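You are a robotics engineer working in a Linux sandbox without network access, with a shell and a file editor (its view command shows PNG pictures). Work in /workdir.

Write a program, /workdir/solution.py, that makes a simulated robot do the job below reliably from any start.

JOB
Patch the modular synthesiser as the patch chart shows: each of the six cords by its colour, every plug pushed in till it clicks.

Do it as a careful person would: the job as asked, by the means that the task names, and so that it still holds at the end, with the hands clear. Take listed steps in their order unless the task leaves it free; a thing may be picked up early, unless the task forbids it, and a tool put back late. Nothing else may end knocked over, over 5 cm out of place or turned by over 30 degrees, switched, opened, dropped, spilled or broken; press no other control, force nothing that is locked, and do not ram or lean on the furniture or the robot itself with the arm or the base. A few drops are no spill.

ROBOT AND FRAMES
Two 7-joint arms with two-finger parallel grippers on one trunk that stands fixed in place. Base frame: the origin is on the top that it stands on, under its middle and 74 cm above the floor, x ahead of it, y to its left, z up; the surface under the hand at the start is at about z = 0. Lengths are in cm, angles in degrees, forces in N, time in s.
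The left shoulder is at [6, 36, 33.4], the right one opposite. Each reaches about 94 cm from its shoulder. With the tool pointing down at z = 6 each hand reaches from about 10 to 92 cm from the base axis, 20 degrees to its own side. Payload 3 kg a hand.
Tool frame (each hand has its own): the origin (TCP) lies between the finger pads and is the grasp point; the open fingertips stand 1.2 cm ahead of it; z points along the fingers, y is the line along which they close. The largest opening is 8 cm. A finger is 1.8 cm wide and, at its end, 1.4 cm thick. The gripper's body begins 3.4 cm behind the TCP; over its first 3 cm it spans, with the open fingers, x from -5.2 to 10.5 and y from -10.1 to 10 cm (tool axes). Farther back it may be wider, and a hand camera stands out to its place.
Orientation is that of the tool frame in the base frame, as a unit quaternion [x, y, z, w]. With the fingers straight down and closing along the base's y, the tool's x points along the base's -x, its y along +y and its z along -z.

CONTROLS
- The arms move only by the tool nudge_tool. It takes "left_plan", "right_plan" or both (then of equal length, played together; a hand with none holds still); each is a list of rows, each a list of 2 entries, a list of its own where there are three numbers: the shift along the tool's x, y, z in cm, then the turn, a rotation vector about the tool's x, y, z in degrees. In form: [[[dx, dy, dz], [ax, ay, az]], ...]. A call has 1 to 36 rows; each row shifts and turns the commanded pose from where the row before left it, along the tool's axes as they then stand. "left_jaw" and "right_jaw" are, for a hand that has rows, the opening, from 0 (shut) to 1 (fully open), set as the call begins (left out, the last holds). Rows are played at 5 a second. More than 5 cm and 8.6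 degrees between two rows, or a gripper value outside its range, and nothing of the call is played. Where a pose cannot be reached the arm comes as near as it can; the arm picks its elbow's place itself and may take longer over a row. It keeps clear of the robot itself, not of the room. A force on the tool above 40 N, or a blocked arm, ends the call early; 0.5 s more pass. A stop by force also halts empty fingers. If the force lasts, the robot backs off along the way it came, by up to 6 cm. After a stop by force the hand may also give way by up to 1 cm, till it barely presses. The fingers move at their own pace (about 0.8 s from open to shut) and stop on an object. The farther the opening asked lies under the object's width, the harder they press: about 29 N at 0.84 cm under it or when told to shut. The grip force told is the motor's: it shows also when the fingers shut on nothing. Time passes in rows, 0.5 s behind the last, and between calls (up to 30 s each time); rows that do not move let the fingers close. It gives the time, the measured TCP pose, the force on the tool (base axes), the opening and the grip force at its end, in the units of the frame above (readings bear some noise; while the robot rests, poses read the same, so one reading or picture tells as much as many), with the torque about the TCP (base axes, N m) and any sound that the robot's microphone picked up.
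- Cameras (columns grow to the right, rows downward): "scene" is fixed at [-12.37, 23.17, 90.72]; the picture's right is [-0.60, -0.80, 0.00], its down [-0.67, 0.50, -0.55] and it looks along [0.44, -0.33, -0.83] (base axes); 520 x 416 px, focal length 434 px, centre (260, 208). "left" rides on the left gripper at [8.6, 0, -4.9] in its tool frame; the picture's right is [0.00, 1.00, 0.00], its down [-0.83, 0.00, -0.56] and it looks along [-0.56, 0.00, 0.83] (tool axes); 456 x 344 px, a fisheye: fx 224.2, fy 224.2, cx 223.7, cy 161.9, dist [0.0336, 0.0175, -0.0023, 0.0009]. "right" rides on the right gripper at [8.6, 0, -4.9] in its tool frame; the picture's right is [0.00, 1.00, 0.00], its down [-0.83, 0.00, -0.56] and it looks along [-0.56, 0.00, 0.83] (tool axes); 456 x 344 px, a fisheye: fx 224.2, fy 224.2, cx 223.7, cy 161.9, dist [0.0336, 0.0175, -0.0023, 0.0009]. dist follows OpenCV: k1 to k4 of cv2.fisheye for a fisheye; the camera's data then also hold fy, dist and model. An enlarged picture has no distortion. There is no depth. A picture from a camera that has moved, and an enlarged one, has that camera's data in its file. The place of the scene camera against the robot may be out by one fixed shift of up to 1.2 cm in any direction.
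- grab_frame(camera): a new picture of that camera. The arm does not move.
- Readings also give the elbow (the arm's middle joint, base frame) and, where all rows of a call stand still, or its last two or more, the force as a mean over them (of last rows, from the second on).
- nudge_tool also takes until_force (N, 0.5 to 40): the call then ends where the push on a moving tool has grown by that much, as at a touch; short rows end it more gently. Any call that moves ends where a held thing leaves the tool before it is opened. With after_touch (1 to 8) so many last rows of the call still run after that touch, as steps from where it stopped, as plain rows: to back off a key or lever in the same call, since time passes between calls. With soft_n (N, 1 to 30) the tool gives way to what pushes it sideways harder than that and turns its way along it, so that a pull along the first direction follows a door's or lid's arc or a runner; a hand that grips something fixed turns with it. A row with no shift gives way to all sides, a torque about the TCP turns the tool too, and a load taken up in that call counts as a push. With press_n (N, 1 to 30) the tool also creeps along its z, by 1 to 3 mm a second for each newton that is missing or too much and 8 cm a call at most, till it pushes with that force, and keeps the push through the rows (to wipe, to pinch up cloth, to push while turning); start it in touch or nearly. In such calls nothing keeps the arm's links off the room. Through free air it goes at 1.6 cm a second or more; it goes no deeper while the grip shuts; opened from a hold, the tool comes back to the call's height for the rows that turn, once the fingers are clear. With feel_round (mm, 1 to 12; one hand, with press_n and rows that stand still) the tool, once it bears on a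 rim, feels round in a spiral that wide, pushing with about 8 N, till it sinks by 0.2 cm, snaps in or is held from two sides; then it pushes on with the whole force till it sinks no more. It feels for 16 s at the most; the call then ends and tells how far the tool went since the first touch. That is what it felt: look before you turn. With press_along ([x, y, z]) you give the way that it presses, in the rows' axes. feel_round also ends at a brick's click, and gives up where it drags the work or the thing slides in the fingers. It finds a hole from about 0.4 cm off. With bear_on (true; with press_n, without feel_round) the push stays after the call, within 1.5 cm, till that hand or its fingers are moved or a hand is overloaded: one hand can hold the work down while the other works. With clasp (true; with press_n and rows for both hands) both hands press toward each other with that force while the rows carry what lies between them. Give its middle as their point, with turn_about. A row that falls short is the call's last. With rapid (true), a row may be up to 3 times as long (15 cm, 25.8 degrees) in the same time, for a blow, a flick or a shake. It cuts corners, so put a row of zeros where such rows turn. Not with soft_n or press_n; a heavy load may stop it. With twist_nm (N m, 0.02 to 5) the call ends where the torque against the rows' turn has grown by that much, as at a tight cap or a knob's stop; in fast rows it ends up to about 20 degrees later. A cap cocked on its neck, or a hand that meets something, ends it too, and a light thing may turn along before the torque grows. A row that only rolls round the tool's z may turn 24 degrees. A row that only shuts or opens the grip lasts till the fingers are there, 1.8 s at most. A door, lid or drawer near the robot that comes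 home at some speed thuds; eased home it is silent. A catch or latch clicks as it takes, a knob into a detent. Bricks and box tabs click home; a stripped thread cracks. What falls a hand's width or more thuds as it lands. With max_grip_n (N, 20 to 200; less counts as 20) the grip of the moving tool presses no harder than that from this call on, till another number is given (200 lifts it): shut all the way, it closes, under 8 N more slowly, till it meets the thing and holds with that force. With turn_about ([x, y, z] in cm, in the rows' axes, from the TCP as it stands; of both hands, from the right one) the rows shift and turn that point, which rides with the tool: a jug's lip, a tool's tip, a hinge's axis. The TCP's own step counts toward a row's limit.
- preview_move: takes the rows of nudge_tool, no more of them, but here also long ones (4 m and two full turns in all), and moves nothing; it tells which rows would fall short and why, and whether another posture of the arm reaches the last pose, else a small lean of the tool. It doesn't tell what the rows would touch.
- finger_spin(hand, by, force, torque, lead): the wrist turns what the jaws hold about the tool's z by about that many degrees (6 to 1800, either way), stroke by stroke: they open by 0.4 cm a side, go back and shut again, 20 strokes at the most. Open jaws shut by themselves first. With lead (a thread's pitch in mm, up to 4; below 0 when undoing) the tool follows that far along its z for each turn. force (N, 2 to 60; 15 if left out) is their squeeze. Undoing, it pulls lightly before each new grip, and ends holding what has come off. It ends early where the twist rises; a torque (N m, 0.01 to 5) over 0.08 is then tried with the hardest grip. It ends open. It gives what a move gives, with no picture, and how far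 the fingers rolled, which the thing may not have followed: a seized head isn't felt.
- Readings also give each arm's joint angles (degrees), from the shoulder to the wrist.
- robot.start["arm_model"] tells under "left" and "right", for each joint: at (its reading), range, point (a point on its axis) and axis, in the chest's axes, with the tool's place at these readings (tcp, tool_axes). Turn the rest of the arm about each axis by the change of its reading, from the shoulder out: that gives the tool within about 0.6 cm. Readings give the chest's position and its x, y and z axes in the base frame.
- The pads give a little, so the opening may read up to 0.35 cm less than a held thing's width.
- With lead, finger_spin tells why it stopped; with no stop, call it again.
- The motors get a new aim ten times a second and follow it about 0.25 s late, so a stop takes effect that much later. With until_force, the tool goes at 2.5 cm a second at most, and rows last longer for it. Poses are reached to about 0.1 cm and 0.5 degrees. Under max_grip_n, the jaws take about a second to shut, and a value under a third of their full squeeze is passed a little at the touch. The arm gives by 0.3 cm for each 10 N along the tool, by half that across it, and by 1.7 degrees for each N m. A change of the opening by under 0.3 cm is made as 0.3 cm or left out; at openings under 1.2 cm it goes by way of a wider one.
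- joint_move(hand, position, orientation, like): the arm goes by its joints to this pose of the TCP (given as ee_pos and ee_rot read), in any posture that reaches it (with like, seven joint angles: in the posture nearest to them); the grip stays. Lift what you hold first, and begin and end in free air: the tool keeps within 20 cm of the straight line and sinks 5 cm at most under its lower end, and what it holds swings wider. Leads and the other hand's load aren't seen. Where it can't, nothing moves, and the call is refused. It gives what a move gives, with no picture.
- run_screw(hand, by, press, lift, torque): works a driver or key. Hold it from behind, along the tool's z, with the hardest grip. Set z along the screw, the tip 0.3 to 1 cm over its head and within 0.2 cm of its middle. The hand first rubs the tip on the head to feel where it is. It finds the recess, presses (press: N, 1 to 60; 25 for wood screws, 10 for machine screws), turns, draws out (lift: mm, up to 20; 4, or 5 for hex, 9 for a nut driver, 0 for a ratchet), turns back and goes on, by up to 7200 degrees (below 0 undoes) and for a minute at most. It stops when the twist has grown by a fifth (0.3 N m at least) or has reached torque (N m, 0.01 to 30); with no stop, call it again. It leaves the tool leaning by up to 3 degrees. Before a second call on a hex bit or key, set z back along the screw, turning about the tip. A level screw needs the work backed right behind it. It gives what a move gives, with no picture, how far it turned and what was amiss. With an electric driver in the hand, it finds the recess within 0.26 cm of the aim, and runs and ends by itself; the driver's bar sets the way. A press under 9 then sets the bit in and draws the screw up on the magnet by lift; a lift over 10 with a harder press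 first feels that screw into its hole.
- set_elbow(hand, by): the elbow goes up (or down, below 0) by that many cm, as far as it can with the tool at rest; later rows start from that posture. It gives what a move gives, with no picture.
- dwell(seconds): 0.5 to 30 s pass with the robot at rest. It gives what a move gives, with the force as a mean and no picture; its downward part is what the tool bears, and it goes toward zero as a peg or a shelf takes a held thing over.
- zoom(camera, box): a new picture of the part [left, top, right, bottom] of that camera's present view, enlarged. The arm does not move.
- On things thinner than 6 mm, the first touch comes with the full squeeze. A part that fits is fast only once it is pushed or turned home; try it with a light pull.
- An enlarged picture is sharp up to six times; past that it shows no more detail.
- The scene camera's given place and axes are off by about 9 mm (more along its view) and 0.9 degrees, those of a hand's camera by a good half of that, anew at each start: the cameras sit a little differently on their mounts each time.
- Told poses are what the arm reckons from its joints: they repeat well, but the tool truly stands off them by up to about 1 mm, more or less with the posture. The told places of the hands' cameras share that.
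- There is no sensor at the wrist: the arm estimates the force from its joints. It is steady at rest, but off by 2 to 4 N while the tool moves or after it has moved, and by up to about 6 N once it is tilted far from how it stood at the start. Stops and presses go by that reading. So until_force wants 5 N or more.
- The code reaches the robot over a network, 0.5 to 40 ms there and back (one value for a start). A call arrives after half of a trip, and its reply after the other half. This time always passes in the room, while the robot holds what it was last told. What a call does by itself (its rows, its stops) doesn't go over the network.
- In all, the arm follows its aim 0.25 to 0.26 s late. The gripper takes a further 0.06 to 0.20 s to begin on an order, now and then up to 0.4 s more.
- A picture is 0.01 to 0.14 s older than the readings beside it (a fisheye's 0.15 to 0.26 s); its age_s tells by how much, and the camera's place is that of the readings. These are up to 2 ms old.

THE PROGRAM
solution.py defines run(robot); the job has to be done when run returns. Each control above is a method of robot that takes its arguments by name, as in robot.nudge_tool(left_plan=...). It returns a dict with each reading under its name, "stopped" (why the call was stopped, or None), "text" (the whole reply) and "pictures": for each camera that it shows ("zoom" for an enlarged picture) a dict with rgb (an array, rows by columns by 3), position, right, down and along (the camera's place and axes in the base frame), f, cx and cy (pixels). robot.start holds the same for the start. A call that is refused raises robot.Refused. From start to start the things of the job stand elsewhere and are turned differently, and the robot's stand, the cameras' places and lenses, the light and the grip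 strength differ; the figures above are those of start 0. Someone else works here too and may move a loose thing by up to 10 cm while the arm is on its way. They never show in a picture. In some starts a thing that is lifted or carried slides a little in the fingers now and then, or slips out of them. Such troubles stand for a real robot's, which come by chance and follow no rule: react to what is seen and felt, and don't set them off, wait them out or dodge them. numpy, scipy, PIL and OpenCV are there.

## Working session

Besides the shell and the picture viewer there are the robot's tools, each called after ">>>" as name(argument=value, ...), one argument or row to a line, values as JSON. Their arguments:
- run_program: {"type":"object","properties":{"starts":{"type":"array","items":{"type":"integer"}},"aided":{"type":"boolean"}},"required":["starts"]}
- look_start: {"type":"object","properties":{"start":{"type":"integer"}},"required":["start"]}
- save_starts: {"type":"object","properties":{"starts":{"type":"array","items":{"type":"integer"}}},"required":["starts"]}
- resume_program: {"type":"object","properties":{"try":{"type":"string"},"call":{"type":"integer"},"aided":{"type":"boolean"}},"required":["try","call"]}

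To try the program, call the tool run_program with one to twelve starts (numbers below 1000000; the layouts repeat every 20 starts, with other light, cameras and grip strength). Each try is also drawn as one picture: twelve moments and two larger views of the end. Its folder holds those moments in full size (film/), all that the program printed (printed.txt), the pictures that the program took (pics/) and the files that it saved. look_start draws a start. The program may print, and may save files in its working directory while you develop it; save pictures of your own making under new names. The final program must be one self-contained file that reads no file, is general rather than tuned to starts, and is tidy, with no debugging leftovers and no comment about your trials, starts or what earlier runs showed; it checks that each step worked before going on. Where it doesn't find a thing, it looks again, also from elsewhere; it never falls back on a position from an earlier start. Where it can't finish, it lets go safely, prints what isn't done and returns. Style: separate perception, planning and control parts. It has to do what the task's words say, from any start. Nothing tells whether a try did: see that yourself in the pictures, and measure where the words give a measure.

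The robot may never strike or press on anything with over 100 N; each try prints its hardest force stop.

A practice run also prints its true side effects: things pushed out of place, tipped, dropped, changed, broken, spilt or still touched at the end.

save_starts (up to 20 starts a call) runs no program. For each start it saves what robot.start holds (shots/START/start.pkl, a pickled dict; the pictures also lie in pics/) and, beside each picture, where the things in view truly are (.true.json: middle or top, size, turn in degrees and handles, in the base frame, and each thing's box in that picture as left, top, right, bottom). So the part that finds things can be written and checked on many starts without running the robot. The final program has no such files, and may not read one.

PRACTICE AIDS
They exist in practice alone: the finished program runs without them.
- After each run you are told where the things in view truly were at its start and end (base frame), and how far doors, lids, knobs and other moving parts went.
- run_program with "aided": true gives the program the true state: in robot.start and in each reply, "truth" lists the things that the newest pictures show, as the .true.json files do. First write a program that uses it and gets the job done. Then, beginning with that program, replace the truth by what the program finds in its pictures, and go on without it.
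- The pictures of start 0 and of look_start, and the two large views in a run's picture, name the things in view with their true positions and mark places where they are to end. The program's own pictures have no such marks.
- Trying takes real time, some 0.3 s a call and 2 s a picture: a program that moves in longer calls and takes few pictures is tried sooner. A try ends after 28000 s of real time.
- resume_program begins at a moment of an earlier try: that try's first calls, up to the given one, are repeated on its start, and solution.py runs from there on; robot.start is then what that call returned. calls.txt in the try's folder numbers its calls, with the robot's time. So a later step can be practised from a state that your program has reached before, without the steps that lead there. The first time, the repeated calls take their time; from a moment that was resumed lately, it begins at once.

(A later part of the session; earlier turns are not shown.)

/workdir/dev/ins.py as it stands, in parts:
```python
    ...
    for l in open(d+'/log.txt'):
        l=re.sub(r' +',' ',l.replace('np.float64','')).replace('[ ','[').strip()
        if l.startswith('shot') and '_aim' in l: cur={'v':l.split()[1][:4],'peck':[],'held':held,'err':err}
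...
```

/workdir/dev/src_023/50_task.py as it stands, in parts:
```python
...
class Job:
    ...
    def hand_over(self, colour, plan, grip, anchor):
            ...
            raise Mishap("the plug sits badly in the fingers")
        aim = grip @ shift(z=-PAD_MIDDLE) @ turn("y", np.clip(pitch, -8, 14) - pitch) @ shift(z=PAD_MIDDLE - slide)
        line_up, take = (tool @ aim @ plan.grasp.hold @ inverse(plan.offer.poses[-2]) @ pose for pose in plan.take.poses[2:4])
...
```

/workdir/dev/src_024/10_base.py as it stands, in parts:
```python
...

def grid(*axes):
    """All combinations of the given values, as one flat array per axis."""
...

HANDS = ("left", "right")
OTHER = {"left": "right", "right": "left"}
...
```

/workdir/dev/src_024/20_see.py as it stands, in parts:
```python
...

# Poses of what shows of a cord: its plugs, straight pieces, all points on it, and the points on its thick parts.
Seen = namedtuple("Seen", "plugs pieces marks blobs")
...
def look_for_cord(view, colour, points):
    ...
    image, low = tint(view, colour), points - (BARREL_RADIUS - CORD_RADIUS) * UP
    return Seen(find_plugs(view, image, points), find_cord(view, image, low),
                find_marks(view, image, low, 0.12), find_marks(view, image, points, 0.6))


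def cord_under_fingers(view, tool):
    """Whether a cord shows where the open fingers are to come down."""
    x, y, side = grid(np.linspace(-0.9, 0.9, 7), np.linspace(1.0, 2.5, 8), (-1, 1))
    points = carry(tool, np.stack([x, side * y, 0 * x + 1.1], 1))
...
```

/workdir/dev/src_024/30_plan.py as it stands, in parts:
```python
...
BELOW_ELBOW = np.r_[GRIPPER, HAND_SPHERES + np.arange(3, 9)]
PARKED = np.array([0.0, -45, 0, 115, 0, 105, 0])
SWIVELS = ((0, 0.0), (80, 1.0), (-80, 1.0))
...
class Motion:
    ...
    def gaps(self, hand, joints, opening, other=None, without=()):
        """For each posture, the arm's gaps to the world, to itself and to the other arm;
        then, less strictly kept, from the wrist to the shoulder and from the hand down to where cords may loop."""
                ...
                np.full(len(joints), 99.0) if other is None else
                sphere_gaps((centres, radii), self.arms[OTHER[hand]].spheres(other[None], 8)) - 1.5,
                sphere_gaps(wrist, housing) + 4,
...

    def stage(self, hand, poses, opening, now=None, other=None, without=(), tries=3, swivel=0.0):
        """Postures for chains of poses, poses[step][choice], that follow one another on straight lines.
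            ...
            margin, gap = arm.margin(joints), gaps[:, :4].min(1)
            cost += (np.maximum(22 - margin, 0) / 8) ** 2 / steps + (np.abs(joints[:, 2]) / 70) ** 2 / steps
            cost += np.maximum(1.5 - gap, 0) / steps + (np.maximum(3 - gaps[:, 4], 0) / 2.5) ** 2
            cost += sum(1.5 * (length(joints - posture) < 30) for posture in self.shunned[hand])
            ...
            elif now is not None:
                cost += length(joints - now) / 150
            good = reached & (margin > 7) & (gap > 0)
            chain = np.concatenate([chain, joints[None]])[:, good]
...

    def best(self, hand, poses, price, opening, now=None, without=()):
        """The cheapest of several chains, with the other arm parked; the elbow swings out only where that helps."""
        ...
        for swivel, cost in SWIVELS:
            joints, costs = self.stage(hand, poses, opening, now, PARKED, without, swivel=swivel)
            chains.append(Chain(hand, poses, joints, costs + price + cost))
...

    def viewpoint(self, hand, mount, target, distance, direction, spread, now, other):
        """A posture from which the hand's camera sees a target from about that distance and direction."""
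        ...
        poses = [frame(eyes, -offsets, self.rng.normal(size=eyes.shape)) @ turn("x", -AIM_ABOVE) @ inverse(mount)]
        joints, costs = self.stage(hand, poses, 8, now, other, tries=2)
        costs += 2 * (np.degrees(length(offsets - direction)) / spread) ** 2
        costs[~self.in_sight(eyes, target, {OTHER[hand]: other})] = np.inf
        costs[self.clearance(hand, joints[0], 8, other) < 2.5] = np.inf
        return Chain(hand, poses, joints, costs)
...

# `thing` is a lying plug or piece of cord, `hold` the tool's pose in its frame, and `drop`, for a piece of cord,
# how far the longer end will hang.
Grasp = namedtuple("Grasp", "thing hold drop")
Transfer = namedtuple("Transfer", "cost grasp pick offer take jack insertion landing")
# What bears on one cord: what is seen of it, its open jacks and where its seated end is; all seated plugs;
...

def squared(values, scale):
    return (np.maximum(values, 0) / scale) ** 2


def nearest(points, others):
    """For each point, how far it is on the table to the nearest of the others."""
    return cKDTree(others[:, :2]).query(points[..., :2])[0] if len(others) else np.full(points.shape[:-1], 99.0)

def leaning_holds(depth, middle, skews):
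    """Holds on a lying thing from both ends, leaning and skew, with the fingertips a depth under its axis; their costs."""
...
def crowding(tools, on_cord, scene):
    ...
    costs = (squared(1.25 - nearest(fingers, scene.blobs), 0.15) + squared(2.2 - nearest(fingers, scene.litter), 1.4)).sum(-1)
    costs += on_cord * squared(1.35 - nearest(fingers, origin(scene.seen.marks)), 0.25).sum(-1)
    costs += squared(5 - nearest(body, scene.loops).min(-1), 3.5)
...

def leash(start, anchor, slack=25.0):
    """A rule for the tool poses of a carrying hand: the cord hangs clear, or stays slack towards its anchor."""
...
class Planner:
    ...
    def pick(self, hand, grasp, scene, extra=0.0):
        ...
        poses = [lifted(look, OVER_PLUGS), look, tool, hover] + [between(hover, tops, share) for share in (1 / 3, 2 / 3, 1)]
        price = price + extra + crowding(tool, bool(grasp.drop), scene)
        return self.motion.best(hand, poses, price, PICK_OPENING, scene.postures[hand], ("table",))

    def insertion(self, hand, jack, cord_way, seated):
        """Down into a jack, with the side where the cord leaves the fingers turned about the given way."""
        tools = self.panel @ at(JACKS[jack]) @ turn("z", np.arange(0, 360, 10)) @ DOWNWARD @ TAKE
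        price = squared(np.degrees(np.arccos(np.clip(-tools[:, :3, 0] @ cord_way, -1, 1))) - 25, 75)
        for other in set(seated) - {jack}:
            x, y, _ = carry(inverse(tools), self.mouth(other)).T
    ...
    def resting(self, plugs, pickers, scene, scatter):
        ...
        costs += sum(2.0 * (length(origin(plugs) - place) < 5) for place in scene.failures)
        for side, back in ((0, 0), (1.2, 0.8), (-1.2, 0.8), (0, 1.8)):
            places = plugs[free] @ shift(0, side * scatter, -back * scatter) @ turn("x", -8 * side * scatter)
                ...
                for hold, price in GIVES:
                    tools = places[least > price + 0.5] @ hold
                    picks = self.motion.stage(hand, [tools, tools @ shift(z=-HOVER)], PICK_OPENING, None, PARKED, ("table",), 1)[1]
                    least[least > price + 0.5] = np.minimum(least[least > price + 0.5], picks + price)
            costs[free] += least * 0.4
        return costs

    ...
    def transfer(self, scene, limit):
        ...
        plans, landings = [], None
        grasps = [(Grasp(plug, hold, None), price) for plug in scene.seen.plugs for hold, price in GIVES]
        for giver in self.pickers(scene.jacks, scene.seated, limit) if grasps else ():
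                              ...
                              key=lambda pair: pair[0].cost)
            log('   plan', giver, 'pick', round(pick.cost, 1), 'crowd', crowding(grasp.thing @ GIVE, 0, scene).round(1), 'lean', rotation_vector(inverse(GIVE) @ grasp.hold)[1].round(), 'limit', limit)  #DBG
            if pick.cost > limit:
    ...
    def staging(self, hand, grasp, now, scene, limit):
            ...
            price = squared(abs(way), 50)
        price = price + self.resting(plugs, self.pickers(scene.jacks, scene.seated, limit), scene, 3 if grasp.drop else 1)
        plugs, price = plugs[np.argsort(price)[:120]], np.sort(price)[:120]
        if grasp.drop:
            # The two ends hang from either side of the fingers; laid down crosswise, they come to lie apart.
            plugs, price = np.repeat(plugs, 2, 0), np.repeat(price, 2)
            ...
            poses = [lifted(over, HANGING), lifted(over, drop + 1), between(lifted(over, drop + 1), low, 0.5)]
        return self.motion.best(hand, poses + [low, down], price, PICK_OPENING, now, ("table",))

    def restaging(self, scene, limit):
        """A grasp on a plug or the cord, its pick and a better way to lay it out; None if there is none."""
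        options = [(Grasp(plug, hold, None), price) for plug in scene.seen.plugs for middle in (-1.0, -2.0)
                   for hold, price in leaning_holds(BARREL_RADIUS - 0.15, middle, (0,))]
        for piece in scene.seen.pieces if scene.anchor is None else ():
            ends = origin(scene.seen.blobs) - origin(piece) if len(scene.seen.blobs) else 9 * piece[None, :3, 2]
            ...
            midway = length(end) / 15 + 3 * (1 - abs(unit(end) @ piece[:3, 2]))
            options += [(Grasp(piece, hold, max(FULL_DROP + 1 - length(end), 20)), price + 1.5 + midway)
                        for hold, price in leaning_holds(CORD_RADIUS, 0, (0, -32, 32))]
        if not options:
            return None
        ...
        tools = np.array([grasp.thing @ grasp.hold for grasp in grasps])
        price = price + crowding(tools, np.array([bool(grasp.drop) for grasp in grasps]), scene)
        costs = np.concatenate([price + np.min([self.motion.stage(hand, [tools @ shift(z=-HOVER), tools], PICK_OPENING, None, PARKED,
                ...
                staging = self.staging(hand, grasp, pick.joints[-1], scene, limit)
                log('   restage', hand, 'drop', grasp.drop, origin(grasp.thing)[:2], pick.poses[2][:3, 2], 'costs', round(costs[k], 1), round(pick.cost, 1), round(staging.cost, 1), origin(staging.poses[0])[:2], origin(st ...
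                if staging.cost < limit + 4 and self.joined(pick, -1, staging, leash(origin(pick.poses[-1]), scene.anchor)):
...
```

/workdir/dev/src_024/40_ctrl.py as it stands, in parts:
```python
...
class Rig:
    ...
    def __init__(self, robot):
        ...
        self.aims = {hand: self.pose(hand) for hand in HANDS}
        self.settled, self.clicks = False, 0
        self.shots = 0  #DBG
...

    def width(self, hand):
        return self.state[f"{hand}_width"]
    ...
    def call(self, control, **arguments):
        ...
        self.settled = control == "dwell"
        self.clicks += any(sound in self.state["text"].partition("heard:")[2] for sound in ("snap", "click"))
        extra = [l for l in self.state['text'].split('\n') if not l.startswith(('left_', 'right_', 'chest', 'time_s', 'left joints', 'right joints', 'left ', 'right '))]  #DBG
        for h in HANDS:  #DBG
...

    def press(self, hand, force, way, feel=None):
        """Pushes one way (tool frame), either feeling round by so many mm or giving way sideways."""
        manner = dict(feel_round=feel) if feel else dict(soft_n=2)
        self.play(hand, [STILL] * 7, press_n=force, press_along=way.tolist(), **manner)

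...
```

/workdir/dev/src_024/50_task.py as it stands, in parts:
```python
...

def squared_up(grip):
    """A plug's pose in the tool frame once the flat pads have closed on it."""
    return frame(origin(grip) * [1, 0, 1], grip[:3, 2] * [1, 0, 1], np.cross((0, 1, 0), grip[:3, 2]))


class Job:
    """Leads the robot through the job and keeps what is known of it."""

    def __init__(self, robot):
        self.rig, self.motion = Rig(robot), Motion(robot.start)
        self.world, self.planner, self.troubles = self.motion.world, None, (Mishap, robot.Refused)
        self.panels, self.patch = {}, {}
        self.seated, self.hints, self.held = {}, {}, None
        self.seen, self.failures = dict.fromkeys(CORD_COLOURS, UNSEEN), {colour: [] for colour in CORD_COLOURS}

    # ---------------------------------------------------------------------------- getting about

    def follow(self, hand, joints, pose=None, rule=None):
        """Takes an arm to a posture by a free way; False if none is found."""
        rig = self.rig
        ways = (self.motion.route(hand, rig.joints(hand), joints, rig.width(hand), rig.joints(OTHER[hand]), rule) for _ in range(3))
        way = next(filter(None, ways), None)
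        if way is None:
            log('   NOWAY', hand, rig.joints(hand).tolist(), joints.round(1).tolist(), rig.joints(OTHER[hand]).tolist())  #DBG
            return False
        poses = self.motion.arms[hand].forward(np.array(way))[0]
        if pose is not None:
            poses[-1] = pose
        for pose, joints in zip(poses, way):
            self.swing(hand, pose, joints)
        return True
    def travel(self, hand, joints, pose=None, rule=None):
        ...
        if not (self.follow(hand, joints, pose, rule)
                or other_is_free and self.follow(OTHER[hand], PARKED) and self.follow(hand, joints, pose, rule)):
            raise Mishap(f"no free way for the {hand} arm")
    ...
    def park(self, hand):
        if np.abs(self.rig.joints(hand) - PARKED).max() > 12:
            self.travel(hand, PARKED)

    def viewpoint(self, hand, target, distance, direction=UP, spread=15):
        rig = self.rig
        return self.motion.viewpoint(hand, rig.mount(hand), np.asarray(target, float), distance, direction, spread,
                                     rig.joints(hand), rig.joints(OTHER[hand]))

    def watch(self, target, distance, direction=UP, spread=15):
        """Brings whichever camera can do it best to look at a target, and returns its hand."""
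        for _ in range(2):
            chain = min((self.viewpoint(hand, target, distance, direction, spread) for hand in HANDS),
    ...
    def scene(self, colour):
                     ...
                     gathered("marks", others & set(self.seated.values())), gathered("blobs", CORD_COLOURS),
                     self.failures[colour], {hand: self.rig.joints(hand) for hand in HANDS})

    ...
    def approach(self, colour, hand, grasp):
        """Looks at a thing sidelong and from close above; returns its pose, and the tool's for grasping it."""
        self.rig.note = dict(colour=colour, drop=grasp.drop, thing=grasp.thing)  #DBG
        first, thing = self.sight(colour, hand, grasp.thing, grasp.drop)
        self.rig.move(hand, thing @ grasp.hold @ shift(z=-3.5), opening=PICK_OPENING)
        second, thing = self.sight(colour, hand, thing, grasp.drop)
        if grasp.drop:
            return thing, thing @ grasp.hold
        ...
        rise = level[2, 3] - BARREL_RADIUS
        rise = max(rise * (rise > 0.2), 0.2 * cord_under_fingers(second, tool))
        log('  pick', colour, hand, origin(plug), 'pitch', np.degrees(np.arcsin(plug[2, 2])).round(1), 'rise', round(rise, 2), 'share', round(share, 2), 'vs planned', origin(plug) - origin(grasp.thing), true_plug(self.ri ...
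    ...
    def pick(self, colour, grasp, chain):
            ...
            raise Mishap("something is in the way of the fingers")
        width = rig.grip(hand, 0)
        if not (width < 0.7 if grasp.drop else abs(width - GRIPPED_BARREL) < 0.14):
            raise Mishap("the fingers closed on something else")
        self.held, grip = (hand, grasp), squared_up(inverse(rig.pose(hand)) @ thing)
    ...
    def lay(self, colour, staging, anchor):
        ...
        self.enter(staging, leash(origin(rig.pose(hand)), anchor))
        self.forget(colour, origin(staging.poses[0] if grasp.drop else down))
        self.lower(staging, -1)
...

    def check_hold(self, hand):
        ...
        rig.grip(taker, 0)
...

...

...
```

```bash
cd /workdir/dev
cat > p1.py <<'E'
from ed import *
# ---- parked postures, other arm as a dict
sub(P,'PARKED = np.array([0.0, -45, 0, 115, 0, 105, 0])','PARKED = {"left": np.array([-15.0, -45, 0, 115, 0, 105, 0]), "right": np.array([15.0, -45, 0, 115, 0, 105, 0])}')
sub(P,'self.arms[OTHER[hand]].spheres(other[None], 8))','self.arms[OTHER[hand]].spheres(other[OTHER[hand]][None], 8))')
sub(P,'''"""For each posture, the arm's gaps to the world, to itself and to the other arm;''','''"""For each posture, the arm's gaps to the world, to itself and to the other arm (`other` tells how both stand);''')
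sub(P,'def viewpoint(self, hand, mount, target, distance, direction, spread, now, other):','def viewpoint(self, hand, mount, target, distance, direction, spread, postures):')
sub(P,'joints, costs = self.stage(hand, poses, 8, now, other, tries=2)','joints, costs = self.stage(hand, poses, 8, postures[hand], postures, tries=2)')
sub(P,'{OTHER[hand]: other})] = np.inf','{OTHER[hand]: postures[OTHER[hand]]})] = np.inf')
sub(P,'costs[self.clearance(hand, joints[0], 8, other) < 2.5]','costs[self.clearance(hand, joints[0], 8, postures) < 2.5]')
sub(C,'''    def width(self, hand):''','''    def postures(self):
        return {hand: self.joints(hand) for hand in HANDS}

    def width(self, hand):''')
sub(T,'rig.width(hand), rig.joints(OTHER[hand]), rule) for _ in range(3))','rig.width(hand), rig.postures(), rule) for _ in range(3))')
sub(T,'self.follow(OTHER[hand], PARKED)','self.follow(OTHER[hand], PARKED[OTHER[hand]])')
sub(T,'''        if np.abs(self.rig.joints(hand) - PARKED).max() > 12:
            self.travel(hand, PARKED)''','''        if np.abs(self.rig.joints(hand) - PARKED[hand]).max() > 5:
            self.travel(hand, PARKED[hand])''')
cut(T,'        return self.motion.viewpoint(hand, rig.mount','\n\n    def watch','        return self.motion.viewpoint(hand, rig.mount(hand), np.asarray(target, float), distance, direction, spread, rig.postures())')
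sub(T,'{hand: self.rig.joints(hand) for hand in HANDS})','self.rig.postures())')
# ---- winding
sub(P,'without=(), tries=3, swivel=0.0):','without=(), tries=3, swivel=0.0, tethered=False):')
sub(P,'cost += length(joints - now) / 150\n','cost += length(joints - now) / 150 + tethered * squared(abs(joints[:, 6] - now[6]) - 100, 40)\n')
sub(P,'def best(self, hand, poses, price, opening, now=None, without=()):','def best(self, hand, poses, price, opening, now=None, without=(), tethered=False):')
sub(P,'PARKED, without, swivel=swivel)','PARKED, without, swivel=swivel, tethered=tethered)')
sub(P,'price, PICK_OPENING, now, ("table",))\n\n    def restaging','price, PICK_OPENING, now, ("table",), scene.anchor is not None)\n\n    def restaging')
sub(P,'''def squared(values, scale):
    return (np.maximum(values, 0) / scale) ** 2


''','')
sub(B,'def grid(*axes):','''def squared(values, scale):
    """A cost that is 0 up to 0 and 1 at `scale`."""
    return (np.maximum(values, 0) / scale) ** 2


def grid(*axes):''')
sub(P,'(np.maximum(22 - margin, 0) / 8) ** 2 / steps + (np.abs(joints[:, 2]) / 70) ** 2 / steps','(squared(22 - margin, 8) + squared(abs(joints[:, 2]), 70)) / steps')
sub(P,'(np.maximum(3 - gaps[:, 4], 0) / 2.5) ** 2','squared(3 - gaps[:, 4], 2.5)')
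# ---- grasps
cut(P,'# `thing` is a lying plug','Transfer =','''# `thing` is a lying plug or piece of cord, `hold` the tool's pose in its frame, `part` what the fingers close on,
# `opening` how wide they come down, and `drop` how far the cord will hang from them.
Grasp = namedtuple("Grasp", "thing hold part opening drop", defaults=("barrel", PICK_OPENING, FULL_DROP))
''')
cut(P,'def leaning_holds','def leash(','''def squared_up(grip):
    """A plug's pose in the tool frame once the flat pads have closed on it."""
    return frame(origin(grip) * [1, 0, 1], grip[:3, 2] * [1, 0, 1], grip[:3, 0] * [1, 0, 1])


def loose_grasps(thing, part, middle=0.0, drop=FULL_DROP):
    """Pairs of a grasp and its cost: from both ends, leaning, and skew so that the jaws turn the thing as they close."""
    radius, depth = (CORD_RADIUS, CORD_RADIUS) if part == "cord" else (BARREL_RADIUS, BARREL_RADIUS - 0.15)
    way, skew, lean = grid((0, 180), (0, -30, 30, -55, 55), (0, -12, 16, 30, 42))
    corner = shift(FINGER_HALF_WIDTH * np.sign(lean), 0, -FINGERTIP)
    holds = shift(-depth, 0, middle) @ turn("x", way + skew) @ turn("y", lean - 90) @ corner
    openings = 1 + 2 * (radius + FINGER_HALF_WIDTH * abs(np.sin(np.radians(skew)))) / np.cos(np.radians(skew))
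    return [(Grasp(thing, hold, part, max(opening, PICK_OPENING), drop), cost)
            for hold, opening, cost in zip(holds, openings, squared(abs(lean), 26) + abs(skew) / 25)]


def crowding(grasps, scene):
    """For each grasp, the cost of setting the open hand down among other things, or where one has failed before."""
    tools = np.array([grasp.thing @ grasp.hold for grasp in grasps])
    openings, on_cord = np.array([(grasp.opening, grasp.part == "cord") for grasp in grasps]).T
    side, x, y = grid((-1, 1), (-0.5, 0.5), (0.35, 1.05))
    tips = origin(tools[:, None] @ shift(x, side * (y + openings[:, None] / 2), FINGERTIP)).reshape(-1, 2, 4, 3)
    blobs, litter, own = (nearest(tips, points).min(-1) for points in (scene.blobs, scene.litter, origin(scene.seen.marks)))
    costs = (squared(0.95 - blobs, 0.12) + squared(1.7 - litter, 1.2) + on_cord[:, None] * squared(0.85 - own, 0.2)).sum(1)
    body = carry(tools, [(0, y, -4) for y in range(-8, 9, 4)] + [(8, 0, -4)])
    costs += squared(5 - nearest(body, scene.loops).min(-1), 3.5)
    return np.minimum(costs, 10) + sum(4.0 * (length(origin(tools) - place) < 1.2) for place in scene.failures)


''')
sub(P,'''        price = price + extra + crowding(tool, bool(grasp.drop), scene)
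        return self.motion.best(hand, poses, price, PICK_OPENING,''','''        price = price + extra + crowding([grasp], scene)
        return self.motion.best(hand, poses, price, grasp.opening,''')
sub(P,'Grasp(plug, hold, None), price) for plug in scene.seen.plugs for hold, price in GIVES]','Grasp(plug, hold), price) for plug in scene.seen.plugs for hold, price in GIVES]')
sub(P,"crowding(grasp.thing @ GIVE, 0, scene).round(1)","crowding([grasp], scene)[0].round(1)")
sub(P,'scene, 3 if grasp.drop else 1)','scene, 3 if grasp.part == "cord" else 1)')
cut(P,'        if grasp.drop:\n            # The two','        return self.motion.best(hand, poses + [low','''        if grasp.part == "cord":
            # The two ends hang from either side of the fingers; laid down crosswise, they come to lie apart.
            plugs, price = np.repeat(plugs, 2, 0), np.repeat(price, 2)
            hold = turn("x", np.resize((90, -90), len(plugs)) + rng.uniform(-30, 30, len(plugs))) @ shift(x=1.5) @ GIVE
            over, down = plugs @ hold, plugs @ shift(z=-0.8 * grasp.drop) @ hold
        else:
            hold = inverse(squared_up(inverse(grasp.hold)))
            over, down = plugs @ shift(z=-22) @ hold, plugs @ hold
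        low, touch = shift(z=4) @ down, lifted(over, grasp.drop + 1)
        poses = [lifted(over, HANGING), touch, between(touch, low, 0.5)] if scene.anchor is None else [lifted(down, OVER_PLUGS)]
''')
cut(P,'        options = [(Grasp(plug, hold, None), price) for plug in scene.seen.plugs for middle','        for piece in','''        options = [(grasp, price + extra) for plug in scene.seen.plugs
                   for part, middle, extra in (("barrel", -1.0, 0), ("barrel", -2.0, 0), ("sleeve", -3.75, 0.8))
                   for grasp, price in loose_grasps(plug, part, middle)]
''')
cut(P,'            options += [(Grasp(piece','        if not options','''            options += [(grasp, price + 1.5 + midway)
                        for grasp, price in loose_grasps(piece, "cord", drop=max(FULL_DROP + 1 - length(end), 20))]
''')
sub(P,'price + crowding(tools, np.array([bool(grasp.drop) for grasp in grasps]), scene)','price + crowding(grasps, scene)')
sub(P,"log('   restage', hand, 'drop', grasp.drop,","log('   restage', hand, grasp.part + str(round(np.degrees(np.arcsin(abs(grasp.hold[2, 1]))))), round(grasp.drop),")
# pins
sub(S,'''    return Seen(find_plugs(view, image, points), find_cord(view, image, low),
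                find_marks(view, image, low, 0.12), find_marks(view, image, points, 0.6))''','''    plugs = np.reshape(find_plugs(view, image, points), (-1, 4, 4))
    pins = (plugs[:, None] @ shift(z=np.array([0.3, 0.7, 1.1]))).reshape(-1, 4, 4)
    return Seen(plugs, find_cord(view, image, low), find_marks(view, image, low, 0.12),
                np.concatenate([find_marks(view, image, points, 0.6), pins]))''')
sub(S,'plugs = np.reshape(find_plugs(view, image, points), (-1, 4, 4))','plugs = find_plugs(view, image, points)')
sub(S,'and the points on its thick parts.','and the points on its barrels and pins.')
sub(S,'def cord_under_fingers(view, tool):','def cord_under_fingers(view, tool, opening):')
sub(S,'np.linspace(1.0, 2.5, 8), (-1, 1))','opening / 2 + np.linspace(-0.25, 1.25, 8), (-1, 1))')
# task
cut(T,'def squared_up(grip)','class Job','')
sub(T,'''        first, thing = self.sight(colour, hand, grasp.thing, grasp.drop)
        self.rig.move(hand, thing @ grasp.hold @ shift(z=-3.5), opening=PICK_OPENING)
        second, thing = self.sight(colour, hand, thing, grasp.drop)
        if grasp.drop:''','''        is_cord = grasp.part == "cord"
        first, thing = self.sight(colour, hand, grasp.thing, is_cord)
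        self.rig.move(hand, thing @ grasp.hold @ shift(z=-3.5), opening=grasp.opening)
        second, thing = self.sight(colour, hand, thing, is_cord)
        if is_cord:''')
sub(T,'drop=grasp.drop, thing','part=grasp.part, thing')
sub(T,'cord_under_fingers(second, tool)','cord_under_fingers(second, tool, grasp.opening)')
cut(T,'        width = rig.grip(hand, 0)\n        if not (width < 0.7','            raise Mishap("the fingers closed','''        rig.grip(hand, 0)
        if not (self.grips(hand, grasp.part) or grasp.part == "sleeve" and self.grips(hand, "barrel")):
''')
sub(T,'staging.poses[0] if grasp.drop else down','staging.poses[0] if grasp.part == "cord" else down')
sub(T,'''    def check_hold(self, hand):
        if abs(self.rig.width(hand) - GRIPPED_BARREL) > 0.16:''','''    def grips(self, hand, part):
        """Whether a hand's opening fits that part of a cord."""
        least, most = GRIPPED[part]
        return least <= self.rig.width(hand) <= most

    def check_hold(self, hand):
        if not self.grips(hand, "barrel"):''')
sub(T,'Grasp(None, SLANTING, None)','Grasp(None, SLANTING)',0)
sub(T,'''        if not grasp.drop and abs(rig.width(hand) - GRIPPED_BARREL) > 0.16:
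            grasp = Grasp(None, shift(x=2) @ GIVE, None)''','''        if not self.grips(hand, grasp.part):
            grasp = Grasp(None, shift(x=2) @ GIVE)''')
sub(T,'GRIPPED_BARREL, GRIPPED_SLEEVE, EMPTY, PAD_MIDDLE = 1.08, (0.42, 0.85), 0.03, 1.85\nTUG, LEAST_SHARE = 11.0, 0.45','GRIPPED = {"barrel": (0.92, 1.24), "sleeve": (0.42, 0.92), "cord": (-1, 0.7)}\nEMPTY, PAD_MIDDLE, TUG, LEAST_SHARE = 0.03, 1.85, 11.0, 0.45')
# handover
sub(T,'np.clip(pitch, -10, 14)','np.clip(pitch, -8, 14)')
sub(T,'''        rig.move(taker, take, step=0.7, until_force=14)
        rig.grip(taker, 0)
''','''        # Fingers that close on those of the giver try again a little farther back.
        for take in take @ shift(z=np.array([0, -0.17, -0.34])):
            rig.move(taker, take, step=0.7, until_force=14, opening=TAKE_OPENING)
            if rig.grip(taker, 0) <= GRIPPED["barrel"][1]:
                break
''')
# pressing
sub(C,'''    def press(self, hand, force, way, feel=None):
        """Pushes one way (tool frame), either feeling round by so many mm or giving way sideways."""''','''    def press(self, hand, force, feel=None):
        """Pushes straight down, either feeling round by so many mm or giving way sideways."""''')
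sub(C,'press_along=way.tolist()','press_along=(-self.pose(hand)[2, :3]).tolist()')
sub(C,'self.settled, self.clicks = False, 0','self.settled, self.clicks, self.pops = False, 0, 0')
sub(C,'''        self.clicks += any(sound in self.state["text"].partition("heard:")[2] for sound in ("snap", "click"))
''','''        sounds = self.state["text"].partition("heard:")[2].partition("\\n")[0]
        self.clicks += "snap" in sounds or "click" in sounds
        self.pops += sounds.count("pop")
''')
cut(T,'    def push_home','    def depth','''    def push_home(self, hand, plug, grip):
        """Brings the held plug into its jack, pushes and lets go; tells whether it clicked."""
        rig, seat, clicks = self.rig, plug @ inverse(grip), self.rig.clicks
        self.find_hole(hand, seat)
        if rig.clicks == clicks:
            self.push(hand, seat, (14, 19, 24))
        if rig.clicks == clicks:
            self.depth(hand, seat)
        self.let_go(hand, LOOSE_OPENING)
        if rig.clicks == clicks:
            self.push_by_shoulder(hand, plug)
        if rig.clicks > clicks:
            self.press_on(hand)
        return rig.clicks > clicks

    def press_on(self, hand):
        """Takes a fresh hold of a plug that has clicked, and presses it the last bit of its way."""
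        rig = self.rig
        rig.grip(hand, 0)
        if self.grips(hand, "barrel") or self.grips(hand, "sleeve"):
            rig.press(hand, 18)
            rig.press(hand, 4)
        rig.grip(hand, LOOSE_OPENING)

''')
sub(T,'def find_hole(self, hand, seat, way):','def find_hole(self, hand, seat):')
sub(T,'rig.press(hand, 11, way, feel)','rig.press(hand, 11, feel)')
sub(T,'def push(self, hand, seat, way, forces):','def push(self, hand, seat, forces):')
sub(T,'rig.press(hand, force, way, feel)','rig.press(hand, force, feel)')
sub(T,'rig.press(hand, 4, way)','rig.press(hand, 4)')
sub(T,'''        if GRIPPED_SLEEVE[0] < width < GRIPPED_SLEEVE[1]:
            self.push(hand, seat, UP, (14, 20, 25, 29))''','''        if self.grips(hand, "sleeve"):
            self.push(hand, seat, (14, 20, 25, 29))''')
sub(T,'return width > GRIPPED_SLEEVE[0]','return width > GRIPPED["sleeve"][0]')
sub(T,'''        if rig.grip(hand, 0) > GRIPPED_SLEEVE[1]:
            rig.go(hand, shift(z=AIM_HEIGHT) @ tool, step=0.4)
''','''        if rig.grip(hand, 0) > GRIPPED["barrel"][0]:
            self.check_hold(hand)
            if rig.go(hand, shift(z=AIM_HEIGHT) @ tool, step=0.15, until_force=32):
                raise Mishap("the plug does not come out")
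''')
# reaching for a seated plug
sub(P,'''    def insertion(self, hand, jack, cord_way, seated):
        """Down into a jack, with the side where the cord leaves the fingers turned about the given way."""''','''    def insertion(self, hand, jack, cord_way, seated, astride=False):
        """Down into a jack, with the side where the cord leaves the fingers turned about the given way,
        or with the fingers astride a cord that runs that way."""''')
sub(P,'''        price = squared(np.degrees(np.arccos(np.clip(-tools[:, :3, 0] @ cord_way, -1, 1))) - 25, 75)
''','''        off = np.degrees(np.arccos(np.clip(-tools[:, :3, 0] @ cord_way, -1, 1)))
        price = squared(75 - abs(off - 90), 20) if astride else squared(off - 25, 75)
''')
sub(T,'''        chain = min((self.planner.insertion(hand, jack, cord_way, self.seated) for hand in HANDS), key=lambda chain: chain.cost)''','''        chain = min((self.planner.insertion(hand, jack, cord_way, self.seated, astride=True) for hand in HANDS),
                    key=lambda chain: chain.cost)''')
sub(T,'''        del self.seated[jack]
''','''        del self.seated[jack]
        self.pulled += 1
''')
sub(T,'self.seated, self.hints, self.held = {}, {}, None','self.seated, self.hints, self.held, self.pulled = {}, {}, None, 0')
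cut(T,'    def inspect(self):','        except self.troubles','''    def feel_for(self, jack):
        """Presses a plug home if it is in its jack, and notes it if not."""
        clicks = self.rig.clicks
        hand, plug = self.reach_plug(jack, self.planner.panel[:3, 0])
        if not self.push_by_shoulder(hand, plug):
            self.forget(self.seated[jack], self.planner.mouth(jack))
            self.unseat(jack)
        elif self.rig.clicks > clicks:
            self.pulled += 1
            self.press_on(hand)
        self.rise(hand)

    def inspect(self):
        """Looks over the patch and feels for each doubtful plug; for all of them, if more were heard coming out."""
        try:
            for jack in self.doubtful():
                self.feel_for(jack)
            for jack in list(self.seated)[::-1]:
                if self.rig.pops > self.pulled:
                    self.feel_for(jack)
            self.pulled = self.rig.pops
''')
# futile repeats
sub(B,'HANDS = (','''class Impasse(Mishap):
    """No step is found that would help."""


HANDS = (''')
sub(T,'raise Mishap("no hand can take it")','raise Impasse("no hand can take it")')
sub(T,'''        idle = 0
        for _ in range(steps):
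            left = self.open_jacks(colour)
            if not left:''','''        idle = impasses = 0
        for _ in range(steps):
            left = self.open_jacks(colour)
            if not left or impasses == 3:''')
sub(T,'''                self.report(f"The {colour} cord", mishap)
''','''                impasses += isinstance(mishap, Impasse)
                self.report(f"The {colour} cord", mishap)
''')
E
python3 p1.py && sed -i "s/R.held=.3 if grasp.drop else 1.08/R.held=dict(cord=.3,sleeve=.6,barrel=1.08)[grasp.part]/; s/{'c' if grasp.drop else 'b'}/{grasp.part[0]}{np.degrees(np.arcsin(abs(grasp.hold[2,1])))\/30:.0f}:/; s/q=st.poses\[-1\]@inverse(grasp.hold)/q=st.poses[-1]@squared_up(inverse(grasp.hold))/; s/if grasp.drop else q\]/if grasp.part=='cord' else q]/" t2.py && ./build.sh && grep -n "grasp.drop\|GRIPPED_" src/*.py; cd ../tmp/m; (python3 ../../dev/t2.py 0 1 18 6 7 0 > a.txt 2>&1 &  python3 ../../dev/t2.py 0 14 3 11 4 2 > b.txt 2>&1; wait); cat a.txt b.txt
```

```text
src/30_plan.py:556:            over, down = plugs @ hold, plugs @ shift(z=-0.8 * grasp.drop) @ hold
src/30_plan.py:560:        low, touch = shift(z=4) @ down, lifted(over, grasp.drop + 1)
src/30_plan.py:592:                log('   restage', hand, grasp.part + str(round(np.degrees(np.arcsin(abs(grasp.hold[2, 1]))))), round(grasp.drop), origin(grasp.thing)[:2], pick.poses[2][:3, 2], 'costs', round(costs[k], 1), round(pick.cost, 1), round(staging.cost, 1), origin(staging.poses[0])[:2], origin(staging.poses[-1])[:2], limit)  #DBG
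1 -16.0 (rc0:6) r1/0/10 (rb0:5) (rb0:5) (rb0:4) r2/0/5 | (rb0:2) r1/0/11 (rb0:2) (rb0:5) (rb0:5) r7/1/10 | (rc1:6) r2/0/3 r1/0/3 | (rc0:6) r1/0/6 r2/0/4 | (rb1:1) r0/0/2 r1/1/5 | r4/0/10 (rb0:3) r1/6/9 | [] sim 1514 cpu 43
18 -5.0 (rc0:9) r3/0/6 r1/0/3 | (lb0:3) r1/0/3 r1/0/4 | (rb1:1) r0/2/5 r2/0/4 | (rs0:3) r2/2/6 r1/0/3 | r2/0/4 r1/0/3 | r2/0/5 l2/0/4 | [] sim 1220 cpu 32
6 -5.0 (rc1:6) r2/0/9 l4/1/6 | (lb0:4) r2/0/10 (lb0:4) r2/0/4 | (rb0:3) r1/0/4 r1/2/4 | (rb0:7) (lb0:6) l2/0/4 r2/0/4 | (rb0:3) (rs0:2) r1/0/3 r1/0/3 | r2/0/5 r2/0/3 | [] sim 1396 cpu 48
7 -6.0 (lc0:8) l1/2/4 r1/0/3 | (lb0:4) r2/0/5 r1/0/3 | (rb2:2) r1/1/5 r1/0/3 | r2/1/4 r1/0/3 | (rb0:2) r0/0/2 r1/0/3 | r2/0/4 r1/0/3 | [] sim 1219 cpu 36
0 -16.0 (rc0:5) r1/0/3 r1/0/3 | (rb0:2) r0/0/4 r1/0/3 | (rb0:3) r1/0/3 r1/0/3 | (rb0:2) r2/0/5 r1/0/4 | r2/0/3 r1/0/4 | r1/1/7 r2/0/5 | [] sim 1248 cpu 34
14 12.0 (lb2:4) l2/0/6 l2/0/4 | (rb0:5) r2/0/5 l2/0/4 | (lc0:4) l2/0/8 (lb1:3) l4/0/6 | (rb0:5) l3/2/10 (lb0:3) (lb0:3) (lb0:4) l4/0/6 | l2/0/4 l2/1/4 | r2/0/5 l1/0/4 | [] sim 1381 cpu 43
3 -19.0 (rc0:1) r0/0/5 r1/0/3 | (rb0:2) r0/0/3 r2/0/4 | (lb1:1) l1/0/5 [nfwftra] (lb0:2) l0/0/4 r1/0/2 | r1/0/4 r3/0/5 | r1/0/3 r2/0/4 | r2/0/3 r1/0/3 | [] sim 1232 cpu 45
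11 -12.0 (rc1:2) r0/0/2 r1/0/3 | (ls1:4) r2/0/4 r1/0/3 | (rb2:3) r1/0/6 r2/0/3 | r3/0/6 r1/0/3 | r1/0/2 r1/0/3 | r2/0/5 r1/0/3 | [] sim 1172 cpu 28
4 -17.0 (rc0:3) r2/0/8 r2/0/4 | (rb2:2) r3/0/9 r2/0/4 | r1/0/6 r4/0/6 | r2/0/3 r1/0/3 | r2/0/4 r2/0/4 | (rb0:2) r2/0/6 r1/0/3 | [] sim 1187 cpu 35
2 13.0 (lb0:4) l1/0/6 l2/0/5 | (lb0:3) l2/0/4 l2/0/4 | (lc0:3) l1/1/5 l2/0/4 | (lb0:2) l0/2/6 l2/0/4 | (lb1:1) r2/0/4 l2/1/5 | r2/0/5 l1/0/3 | [] sim 1304 cpu 43
```

```bash
cd /workdir/tmp/m; (python3 ../../dev/t2.py 1 1 > a.txt 2>&1 &  python3 ../../dev/t2.py 1 14 > b.txt 2>&1; wait); sed -E 's/ +/ /g; s/np.float64//g' a.txt | grep -E "plan|restage|PLAN|try|route" | cut -c1-150 | head -36; echo; sed -E 's/ +/ /g; s/np.float64//g' b.txt | sed -n '/PLAN yellow/,/PLAN blue/p' | grep -E "plan|restage|PLAN|try|route" | cut -c1-150 | head -24
```

```text
 plan right pick inf crowd 0.0 lean 0.0 limit 4.0
 restage right cord0 25 [ 10.87 -59.29] [ 0.13 0.48 -0.87] costs 3.8 0.6 5.7 [51.9 7.64] [37.45 21.34] 6.0
 plan right pick 0.8 crowd 0.0 lean 0.0 limit 5.5
 try FILTER SWEEP landing 6.9 [ 39.25 -48.09] insertion 0.0 handover 1.9 [ 34.95 -30.63 22.12] [-0.37 -0.93 -0.05]
PLAN green 9.6 right FILTER SWEEP 83.0 (array([ 39.25, -48.09, 0.6 ]), (-60.0))
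 plan right pick 7.7 crowd 0.2 lean 8.0 limit 4.0
 restage right barrel0 35 [ 39.25 -48.09] [-0.14 0.24 -0.96] costs 1.0 1.2 5.5 [ 38.57 -40.56] [ 38.57 -40.56] 6.0
 plan right pick 7.7 crowd 3.7 lean -10.0 limit 5.5
 restage right barrel0 35 [ 38.62 -42.09] [-0.01 0.28 -0.96] costs 0.6 1.7 4.6 [ 38.94 -41.77] [ 38.94 -41.77] 7.5
 plan right pick 15.9 crowd 10.0 lean 8.0 limit 7.0
 restage right barrel0 35 [ 39.01 -43.3 ] [-0.01 0.21 -0.98] costs 0.6 2.6 4.5 [ 39.3 -37.63] [ 39.3 -37.63] 9.0
 plan right pick 2.3 crowd 0.0 lean -10.0 limit 8.5
 try WOBBLE SINE landing 0 insertion 0.3 handover 2.4 [ 30.43 -17.17 25.46] [ 0.57 -0.72 -0.4 ]
PLAN green 5.0 right WOBBLE SINE 267.9 
 plan right pick inf crowd 0.0 lean 0.0 limit 4.0
 restage right barrel0 35 [ 26.08 -40.2 ] [-0.25 0.62 -0.74] costs 2.7 0.5 2.5 [ 42.83 -48.89] [ 27.58 -64.75] 6.0
 plan right pick 0.6 crowd 0.0 lean 0.0 limit 5.5
 try FILTER OUT landing 4.9 [ 21.59 -51.74] insertion 0.2 handover 5.1 [ 30.77 -31.63 24.32] [-0.33 -0.92 -0.22]
PLAN orange 10.7 right FILTER OUT 389.9 (array([ 21.59, -51.74, 0.6 ]), (-100.0))
 plan right pick inf crowd 0.0 lean 0.0 limit 4.0
 restage right barrel0 35 [ 21.59 -51.74] [ 0.12 0.66 -0.74] costs 2.7 4.2 2.3 [ 25.25 -49.23] [ 25.25 -49.23] 6.0
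 plan right pick inf crowd 0.0 lean 0.0 limit 5.5
 restage right barrel0 35 [ 25.29 -50.1 ] [-0.02 0.5 -0.87] costs 2.4 6.9 4.6 [ 25.35 -47.16] [ 25.35 -47.16] 7.5
 plan right pick inf crowd 0.0 lean 0.0 limit 7.0
 restage right barrel0 35 [ 26.04 -48.12] [-0.29 0.41 -0.87] costs 2.0 1.5 4.9 [ 33.63 -47.28] [ 33.63 -47.28] 9.0
 plan right pick 6.5 crowd 2.5 lean -10.0 limit 8.5
 try AMPLIFIER INPUT landing 0 insertion 0.8 handover 2.7 [ 31.85 -21.48 22.22] [ 0.1 -0.82 -0.56]
PLAN orange 10.1 right AMPLIFIER INPUT 576.2 
 plan right pick inf crowd 0.0 lean 0.0 limit 4.0
 plan left pick inf crowd 0.0 lean 0.0 limit 4.0
 restage right cord0 23 [13.97 11.06] [-0.09 0.26 -0.96] costs 4.3 4.3 4.6 [ 30.29 -65.16] [ 39. -49.08] 6.0
 restage right cord30 24 [14.46 9.64] [ 0. 0. -1.] costs 5.9 5.6 5.6 [42.56 0.93] [57.57 13.28] 6.0
 plan right pick 1.5 crowd 0.0 lean 8.0 limit 5.5
 try KEYS PITCH landing 0.2 [49.31 6.66] insertion 0.0 handover 0.9 [36.68 2.12 23.52] [-0.59 -0.8 -0.08]
 plan left pick 1.9 crowd 0.0 lean 8.0 limit 5.5
PLAN red 2.7 right KEYS PITCH 704.2 (array([49.31, 6.66, 0.6 ]), (10.0))

PLAN yellow 10.3 left KEYS GATE 764.9 (array([31.91, 50.85, 0.6 ]), (80.0))
 plan left pick 15.9 crowd 0.0 lean -10.0 limit 4.0
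 restage left barrel0 35 [31.91 50.85] [-0.09 -0.49 -0.87] costs 1.3 0.6 2.6 [25.3 50.86] [25.3 50.86] 6.0
 plan right pick inf crowd 0.0 lean 0.0 limit 5.5
 plan left pick inf crowd 0.0 lean 0.0 limit 5.5
 restage left barrel0 35 [25.83 51.92] [-0.22 -0.45 -0.87] costs 1.4 0.8 3.2 [41.62 40.46] [41.62 40.46] 7.5
 plan right pick inf crowd 10.0 lean 0.0 limit 7.0
 plan left pick 11.8 crowd 10.0 lean 0.0 limit 7.0
 restage left barrel0 35 [42.61 41.1 ] [-0.23 -0.15 -0.96] costs 0.6 0.8 3.5 [33.36 49.05] [33.36 49.05] 9.0
 plan right pick inf crowd 1.2 lean 0.0 limit 8.5
 plan left pick 3.9 crowd 1.2 lean -10.0 limit 8.5
 try ENVELOPE GATE landing 0 insertion 0.0 handover 2.1 [32.63 17.43 23.03] [ 0.53 0.64 -0.56]
PLAN yellow 6.0 left ENVELOPE GATE 955.4 
 plan right pick inf crowd 0.0 lean 0.0 limit 4.0
 plan left pick 1.8 crowd 0.0 lean 8.0 limit 4.0
 try FILTER INPUT landing 0.9 [ 30.73 -21.89] insertion 0.2 handover 1.4 [ 31.36 -10.16 24.55] [-0.46 0.69 -0.56]
PLAN blue 4.3 left FILTER INPUT 1036.0 (array([ 30.73, -21.89, 0.6 ]), (-80.0))
```

```bash
cd /workdir/dev; cat > p2.py <<'E'
from ed import *
sub(P,'''def crowding(grasps, scene):
    """For each grasp, the cost of setting the open hand down among other things, or where one has failed before."""
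    tools = np.array([grasp.thing @ grasp.hold for grasp in grasps])
    openings, on_cord = np.array([(grasp.opening, grasp.part == "cord") for grasp in grasps]).T
''','''def crowding(tools, scene, openings=PICK_OPENING, on_cord=False):
    """For each tool pose, the cost of setting the open hand down among other things, or where a grasp has failed before."""
    openings, on_cord = np.reshape(openings, (-1, 1)), np.reshape(on_cord, (-1, 1))
''')
sub(P,'openings[:, None] / 2','openings / 2'); sub(P,'on_cord[:, None] * ','on_cord * ')
sub(P,'crowding([grasp], scene)\n','crowding(tool[None], scene, grasp.opening, grasp.part == "cord")\n')
sub(P,"crowding([grasp], scene)[0].round(1)","crowding((grasp.thing @ grasp.hold)[None], scene)[0].round(1)")
sub(P,'price + crowding(grasps, scene)','price + crowding(tools, scene, [grasp.opening for grasp in grasps], [grasp.part == "cord" for grasp in grasps])')
cut(P,'                    tools = places[least','            costs[free] += least','''                    hard = least > price + 0.5
                    tools = places[hard] @ hold
                    poses = [tools, lifted(tools @ shift(z=-HOVER), OVER_PLUGS)]
                    picks = self.motion.stage(hand, poses, PICK_OPENING, None, PARKED, ("table",), 1)[1]
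                    least[hard] = np.minimum(least[hard], picks + price)
''')
sub(P,'            costs[free] += least * 0.4\n','            costs[free] += 0.4 * least + 0.15 * crowding(places @ GIVE, scene._replace(blobs=others))\n')
sub(P,'        for side, back in ((0, 0), (1.2','        others = scene.blobs[nearest(scene.blobs, origin(scene.seen.blobs)) > 0]\n        for side, back in ((0, 0), (1.2')
E
python3 p2.py; ./build.sh; cd ../tmp/m;  (python3 ../../dev/t2.py 0 1 18 6 7 0 5 8 9 10 12 > a.txt 2>&1 &  python3 ../../dev/t2.py 0 14 3 11 4 2 13 15 16 17 19 > b.txt 2>&1; wait); cat a.txt b.txt
```

```text
1 -16.0 (rc0:6) r1/0/12 (rb0:7) (rb0:8) r3/0/7 | (rb0:2) r1/0/13 (rb0:5) r3/1/6 | (rc0:3) r0/0/3 r1/0/3 | (rb0:4) r1/0/5 r2/0/4 | (rb1:1) r0/0/3 r1/1/5 | r4/0/11 (rb0:5) r1/6/9 | [nccgt] [] sim 1415 cpu 43
18 -5.0 (rc0:9) r3/0/6 r1/0/3 | (lb0:4) r1/0/3 r1/0/4 | (rb1:1) r0/0/3 l1/0/2 | (rs0:3) r1/2/5 r1/0/3 | r2/0/4 r1/0/4 | r2/0/5 l2/0/4 | [] sim 1221 cpu 34
6 -5.0 (rc1:8) r2/0/12 l4/1/6 | (lb0:6) r2/0/12 (rb0:4) r4/0/5 | (rb0:4) r1/0/3 r1/2/5 | (rb0:6) l2/0/4 r1/0/3 | (rb0:2) r1/0/3 r1/0/3 | r2/0/5 r2/0/3 | [] sim 1295 cpu 47
7 -6.0 (lc0:8) l1/2/4 r1/0/3 | (lb0:4) r2/0/5 r1/0/3 | (rb2:3) r1/1/6 r1/0/3 | r2/1/4 r1/0/3 | (rb0:3) r0/0/3 r1/0/3 | r2/0/5 r3/0/4 | [] sim 1220 cpu 35
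0 -16.0 (rc0:5) r1/0/6 r1/0/3 | (rb0:1) r0/0/5 r2/0/4 | (rb0:3) r1/0/4 r1/0/3 | (rb0:3) r3/0/5 r1/0/3 | r2/0/4 r1/0/4 | r1/1/7 r2/0/6 | [] sim 1236 cpu 35
5 -18.0 (rc0:2) r0/0/7 r2/0/4 | (rb0:1) r0/0/6 (rb0:2) r3/0/5 | r1/0/3 r1/0/3 | r2/0/3 r1/0/3 | (lb0:1) r1/0/3 r2/0/4 | r2/0/5 r1/0/3 | [] sim 1192 cpu 30
8 -16.0 (rc0:2) r1/0/3 r1/0/3 | (lb1:6) r1/0/4 r2/0/4 | (lb2:4) r3/0/7 r2/0/4 | (rc0:3) r0/0/4 r2/0/3 | (lb0:2) r2/0/3 r2/0/4 | r2/0/5 r1/0/3 | [] sim 1280 cpu 42
9 -16.0 (rc0:3) r1/0/2 r1/0/3 | (rc0:2) r0/0/2 r1/0/3 | (rb0:2) r1/0/3 r1/0/3 | r2/0/3 r1/0/3 | r2/0/4 r2/0/4 | r2/0/4 r1/0/3 | [] sim 1173 cpu 29
10 -16.0 (lb1:2) r1/0/8 r2/0/4 | (rb0:1) r0/0/5 r2/0/3 | (lb2:4) r2/0/5 r1/0/3 | r2/0/3 r1/0/3 | (lb1:1) r1/0/3 r2/0/4 | r2/0/4 r1/0/3 | [] sim 1219 cpu 36
12 -20.0 (rc0:5) r3/0/10 r1/0/3 | (rb0:2) r0/0/6 r1/0/4 | (ls1:4) r2/0/3 r1/0/3 | r2/0/3 r1/0/3 | r1/0/3 r2/0/4 | r2/1/6 r1/0/4 | [] sim 1191 cpu 30
14 12.0 (lb2:5) l2/0/7 l2/0/4 | (rb0:5) r2/0/6 l2/0/4 | (lc0:5) l2/0/11 l4/0/5 | (rb0:5) l1/2/13 l4/0/6 | l2/0/5 l2/1/5 | r2/0/4 l1/0/3 | [] sim 1242 cpu 43
3 -19.0 (rc0:1) r0/0/5 r1/0/3 | (rb0:2) r0/0/2 r2/0/4 | (lb1:2) l0/0/4 [nfwftra] (lb0:2) l0/0/4 r1/0/2 | r1/0/4 r3/0/5 | r1/0/3 r2/0/3 | r2/0/4 r1/0/2 | [] sim 1230 cpu 49
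11 -12.0 (rc1:3) r0/0/2 r1/0/3 | (ls1:4) r2/0/4 r1/0/3 | (rb2:4) r2/0/7 r2/0/3 | r3/0/6 r1/0/3 | r1/0/2 r1/0/3 | r2/0/5 r1/0/3 | [] sim 1168 cpu 28
4 -17.0 (rc0:5) r1/0/8 r2/0/4 | (rb2:2) r1/0/6 r2/0/4 | r1/0/5 r1/0/3 | r2/0/3 r1/0/4 | r2/0/4 r2/0/4 | (rb0:1) r1/0/5 r1/0/3 | [] sim 1173 cpu 32
2 13.0 (lb0:4) l1/0/7 l2/0/5 | (lb0:3) l2/0/5 l2/0/4 | (lc0:4) l2/1/7 l2/0/3 | (lb0:1) l1/2/6 l2/0/4 | (lb1:3) l1/0/5 l2/1/5 | r2/0/5 l1/0/3 | [] sim 1308 cpu 42
13 -16.0 (rc0:3) r2/0/6 r1/0/3 | (rb0:3) r1/0/5 r2/0/4 | (lb2:4) r2/0/7 r2/0/4 | (rc0:4) r2/0/5 r2/0/3 | (rb1:4) r1/0/4 r2/0/4 | (rb1:2) r1/0/4 r1/0/3 | [] sim 1322 cpu 41
15 -13.0 (rc0:2) r0/0/8 r2/0/4 | (lc0:7) r1/0/9 r4/0/6 | (rb0:2) r0/0/3 r1/0/3 | r2/0/3 r1/0/3 | (rb0:2) r4/0/6 r1/0/3 | r2/0/5 r1/0/3 | [] sim 1230 cpu 34
16 -17.0 (rc0:3) r1/0/6 r1/0/3 | (rb0:2) r0/0/3 r1/0/3 | (rc0:2) r1/0/3 r2/0/3 | (rc0:1) r1/0/4 r1/0/3 | r2/0/4 r2/0/4 | r2/0/5 r1/0/3 | [] sim 1221 cpu 35
17 -16.0 (rc0:5) r1/0/4 r1/0/3 | (rb0:2) r0/0/6 r2/0/4 | (lb2:5) r2/0/3 r1/0/3 | (lb0:1) r1/0/2 r1/0/3 | r1/0/3 r2/0/4 | r2/0/6 r2/0/4 | [] sim 1224 cpu 35
19 -6.0 (rc0:9) r1/0/9 r3/0/4 | (ls0:3) r1/0/11 (rb0:2) r2/0/5 | (rb2:6) l4/0/7 r1/0/3 | (rs0:8) r3/2/7 r1/0/4 | r2/0/4 r1/0/3 | r2/0/5 r2/0/4 | [] sim 1260 cpu 34
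```

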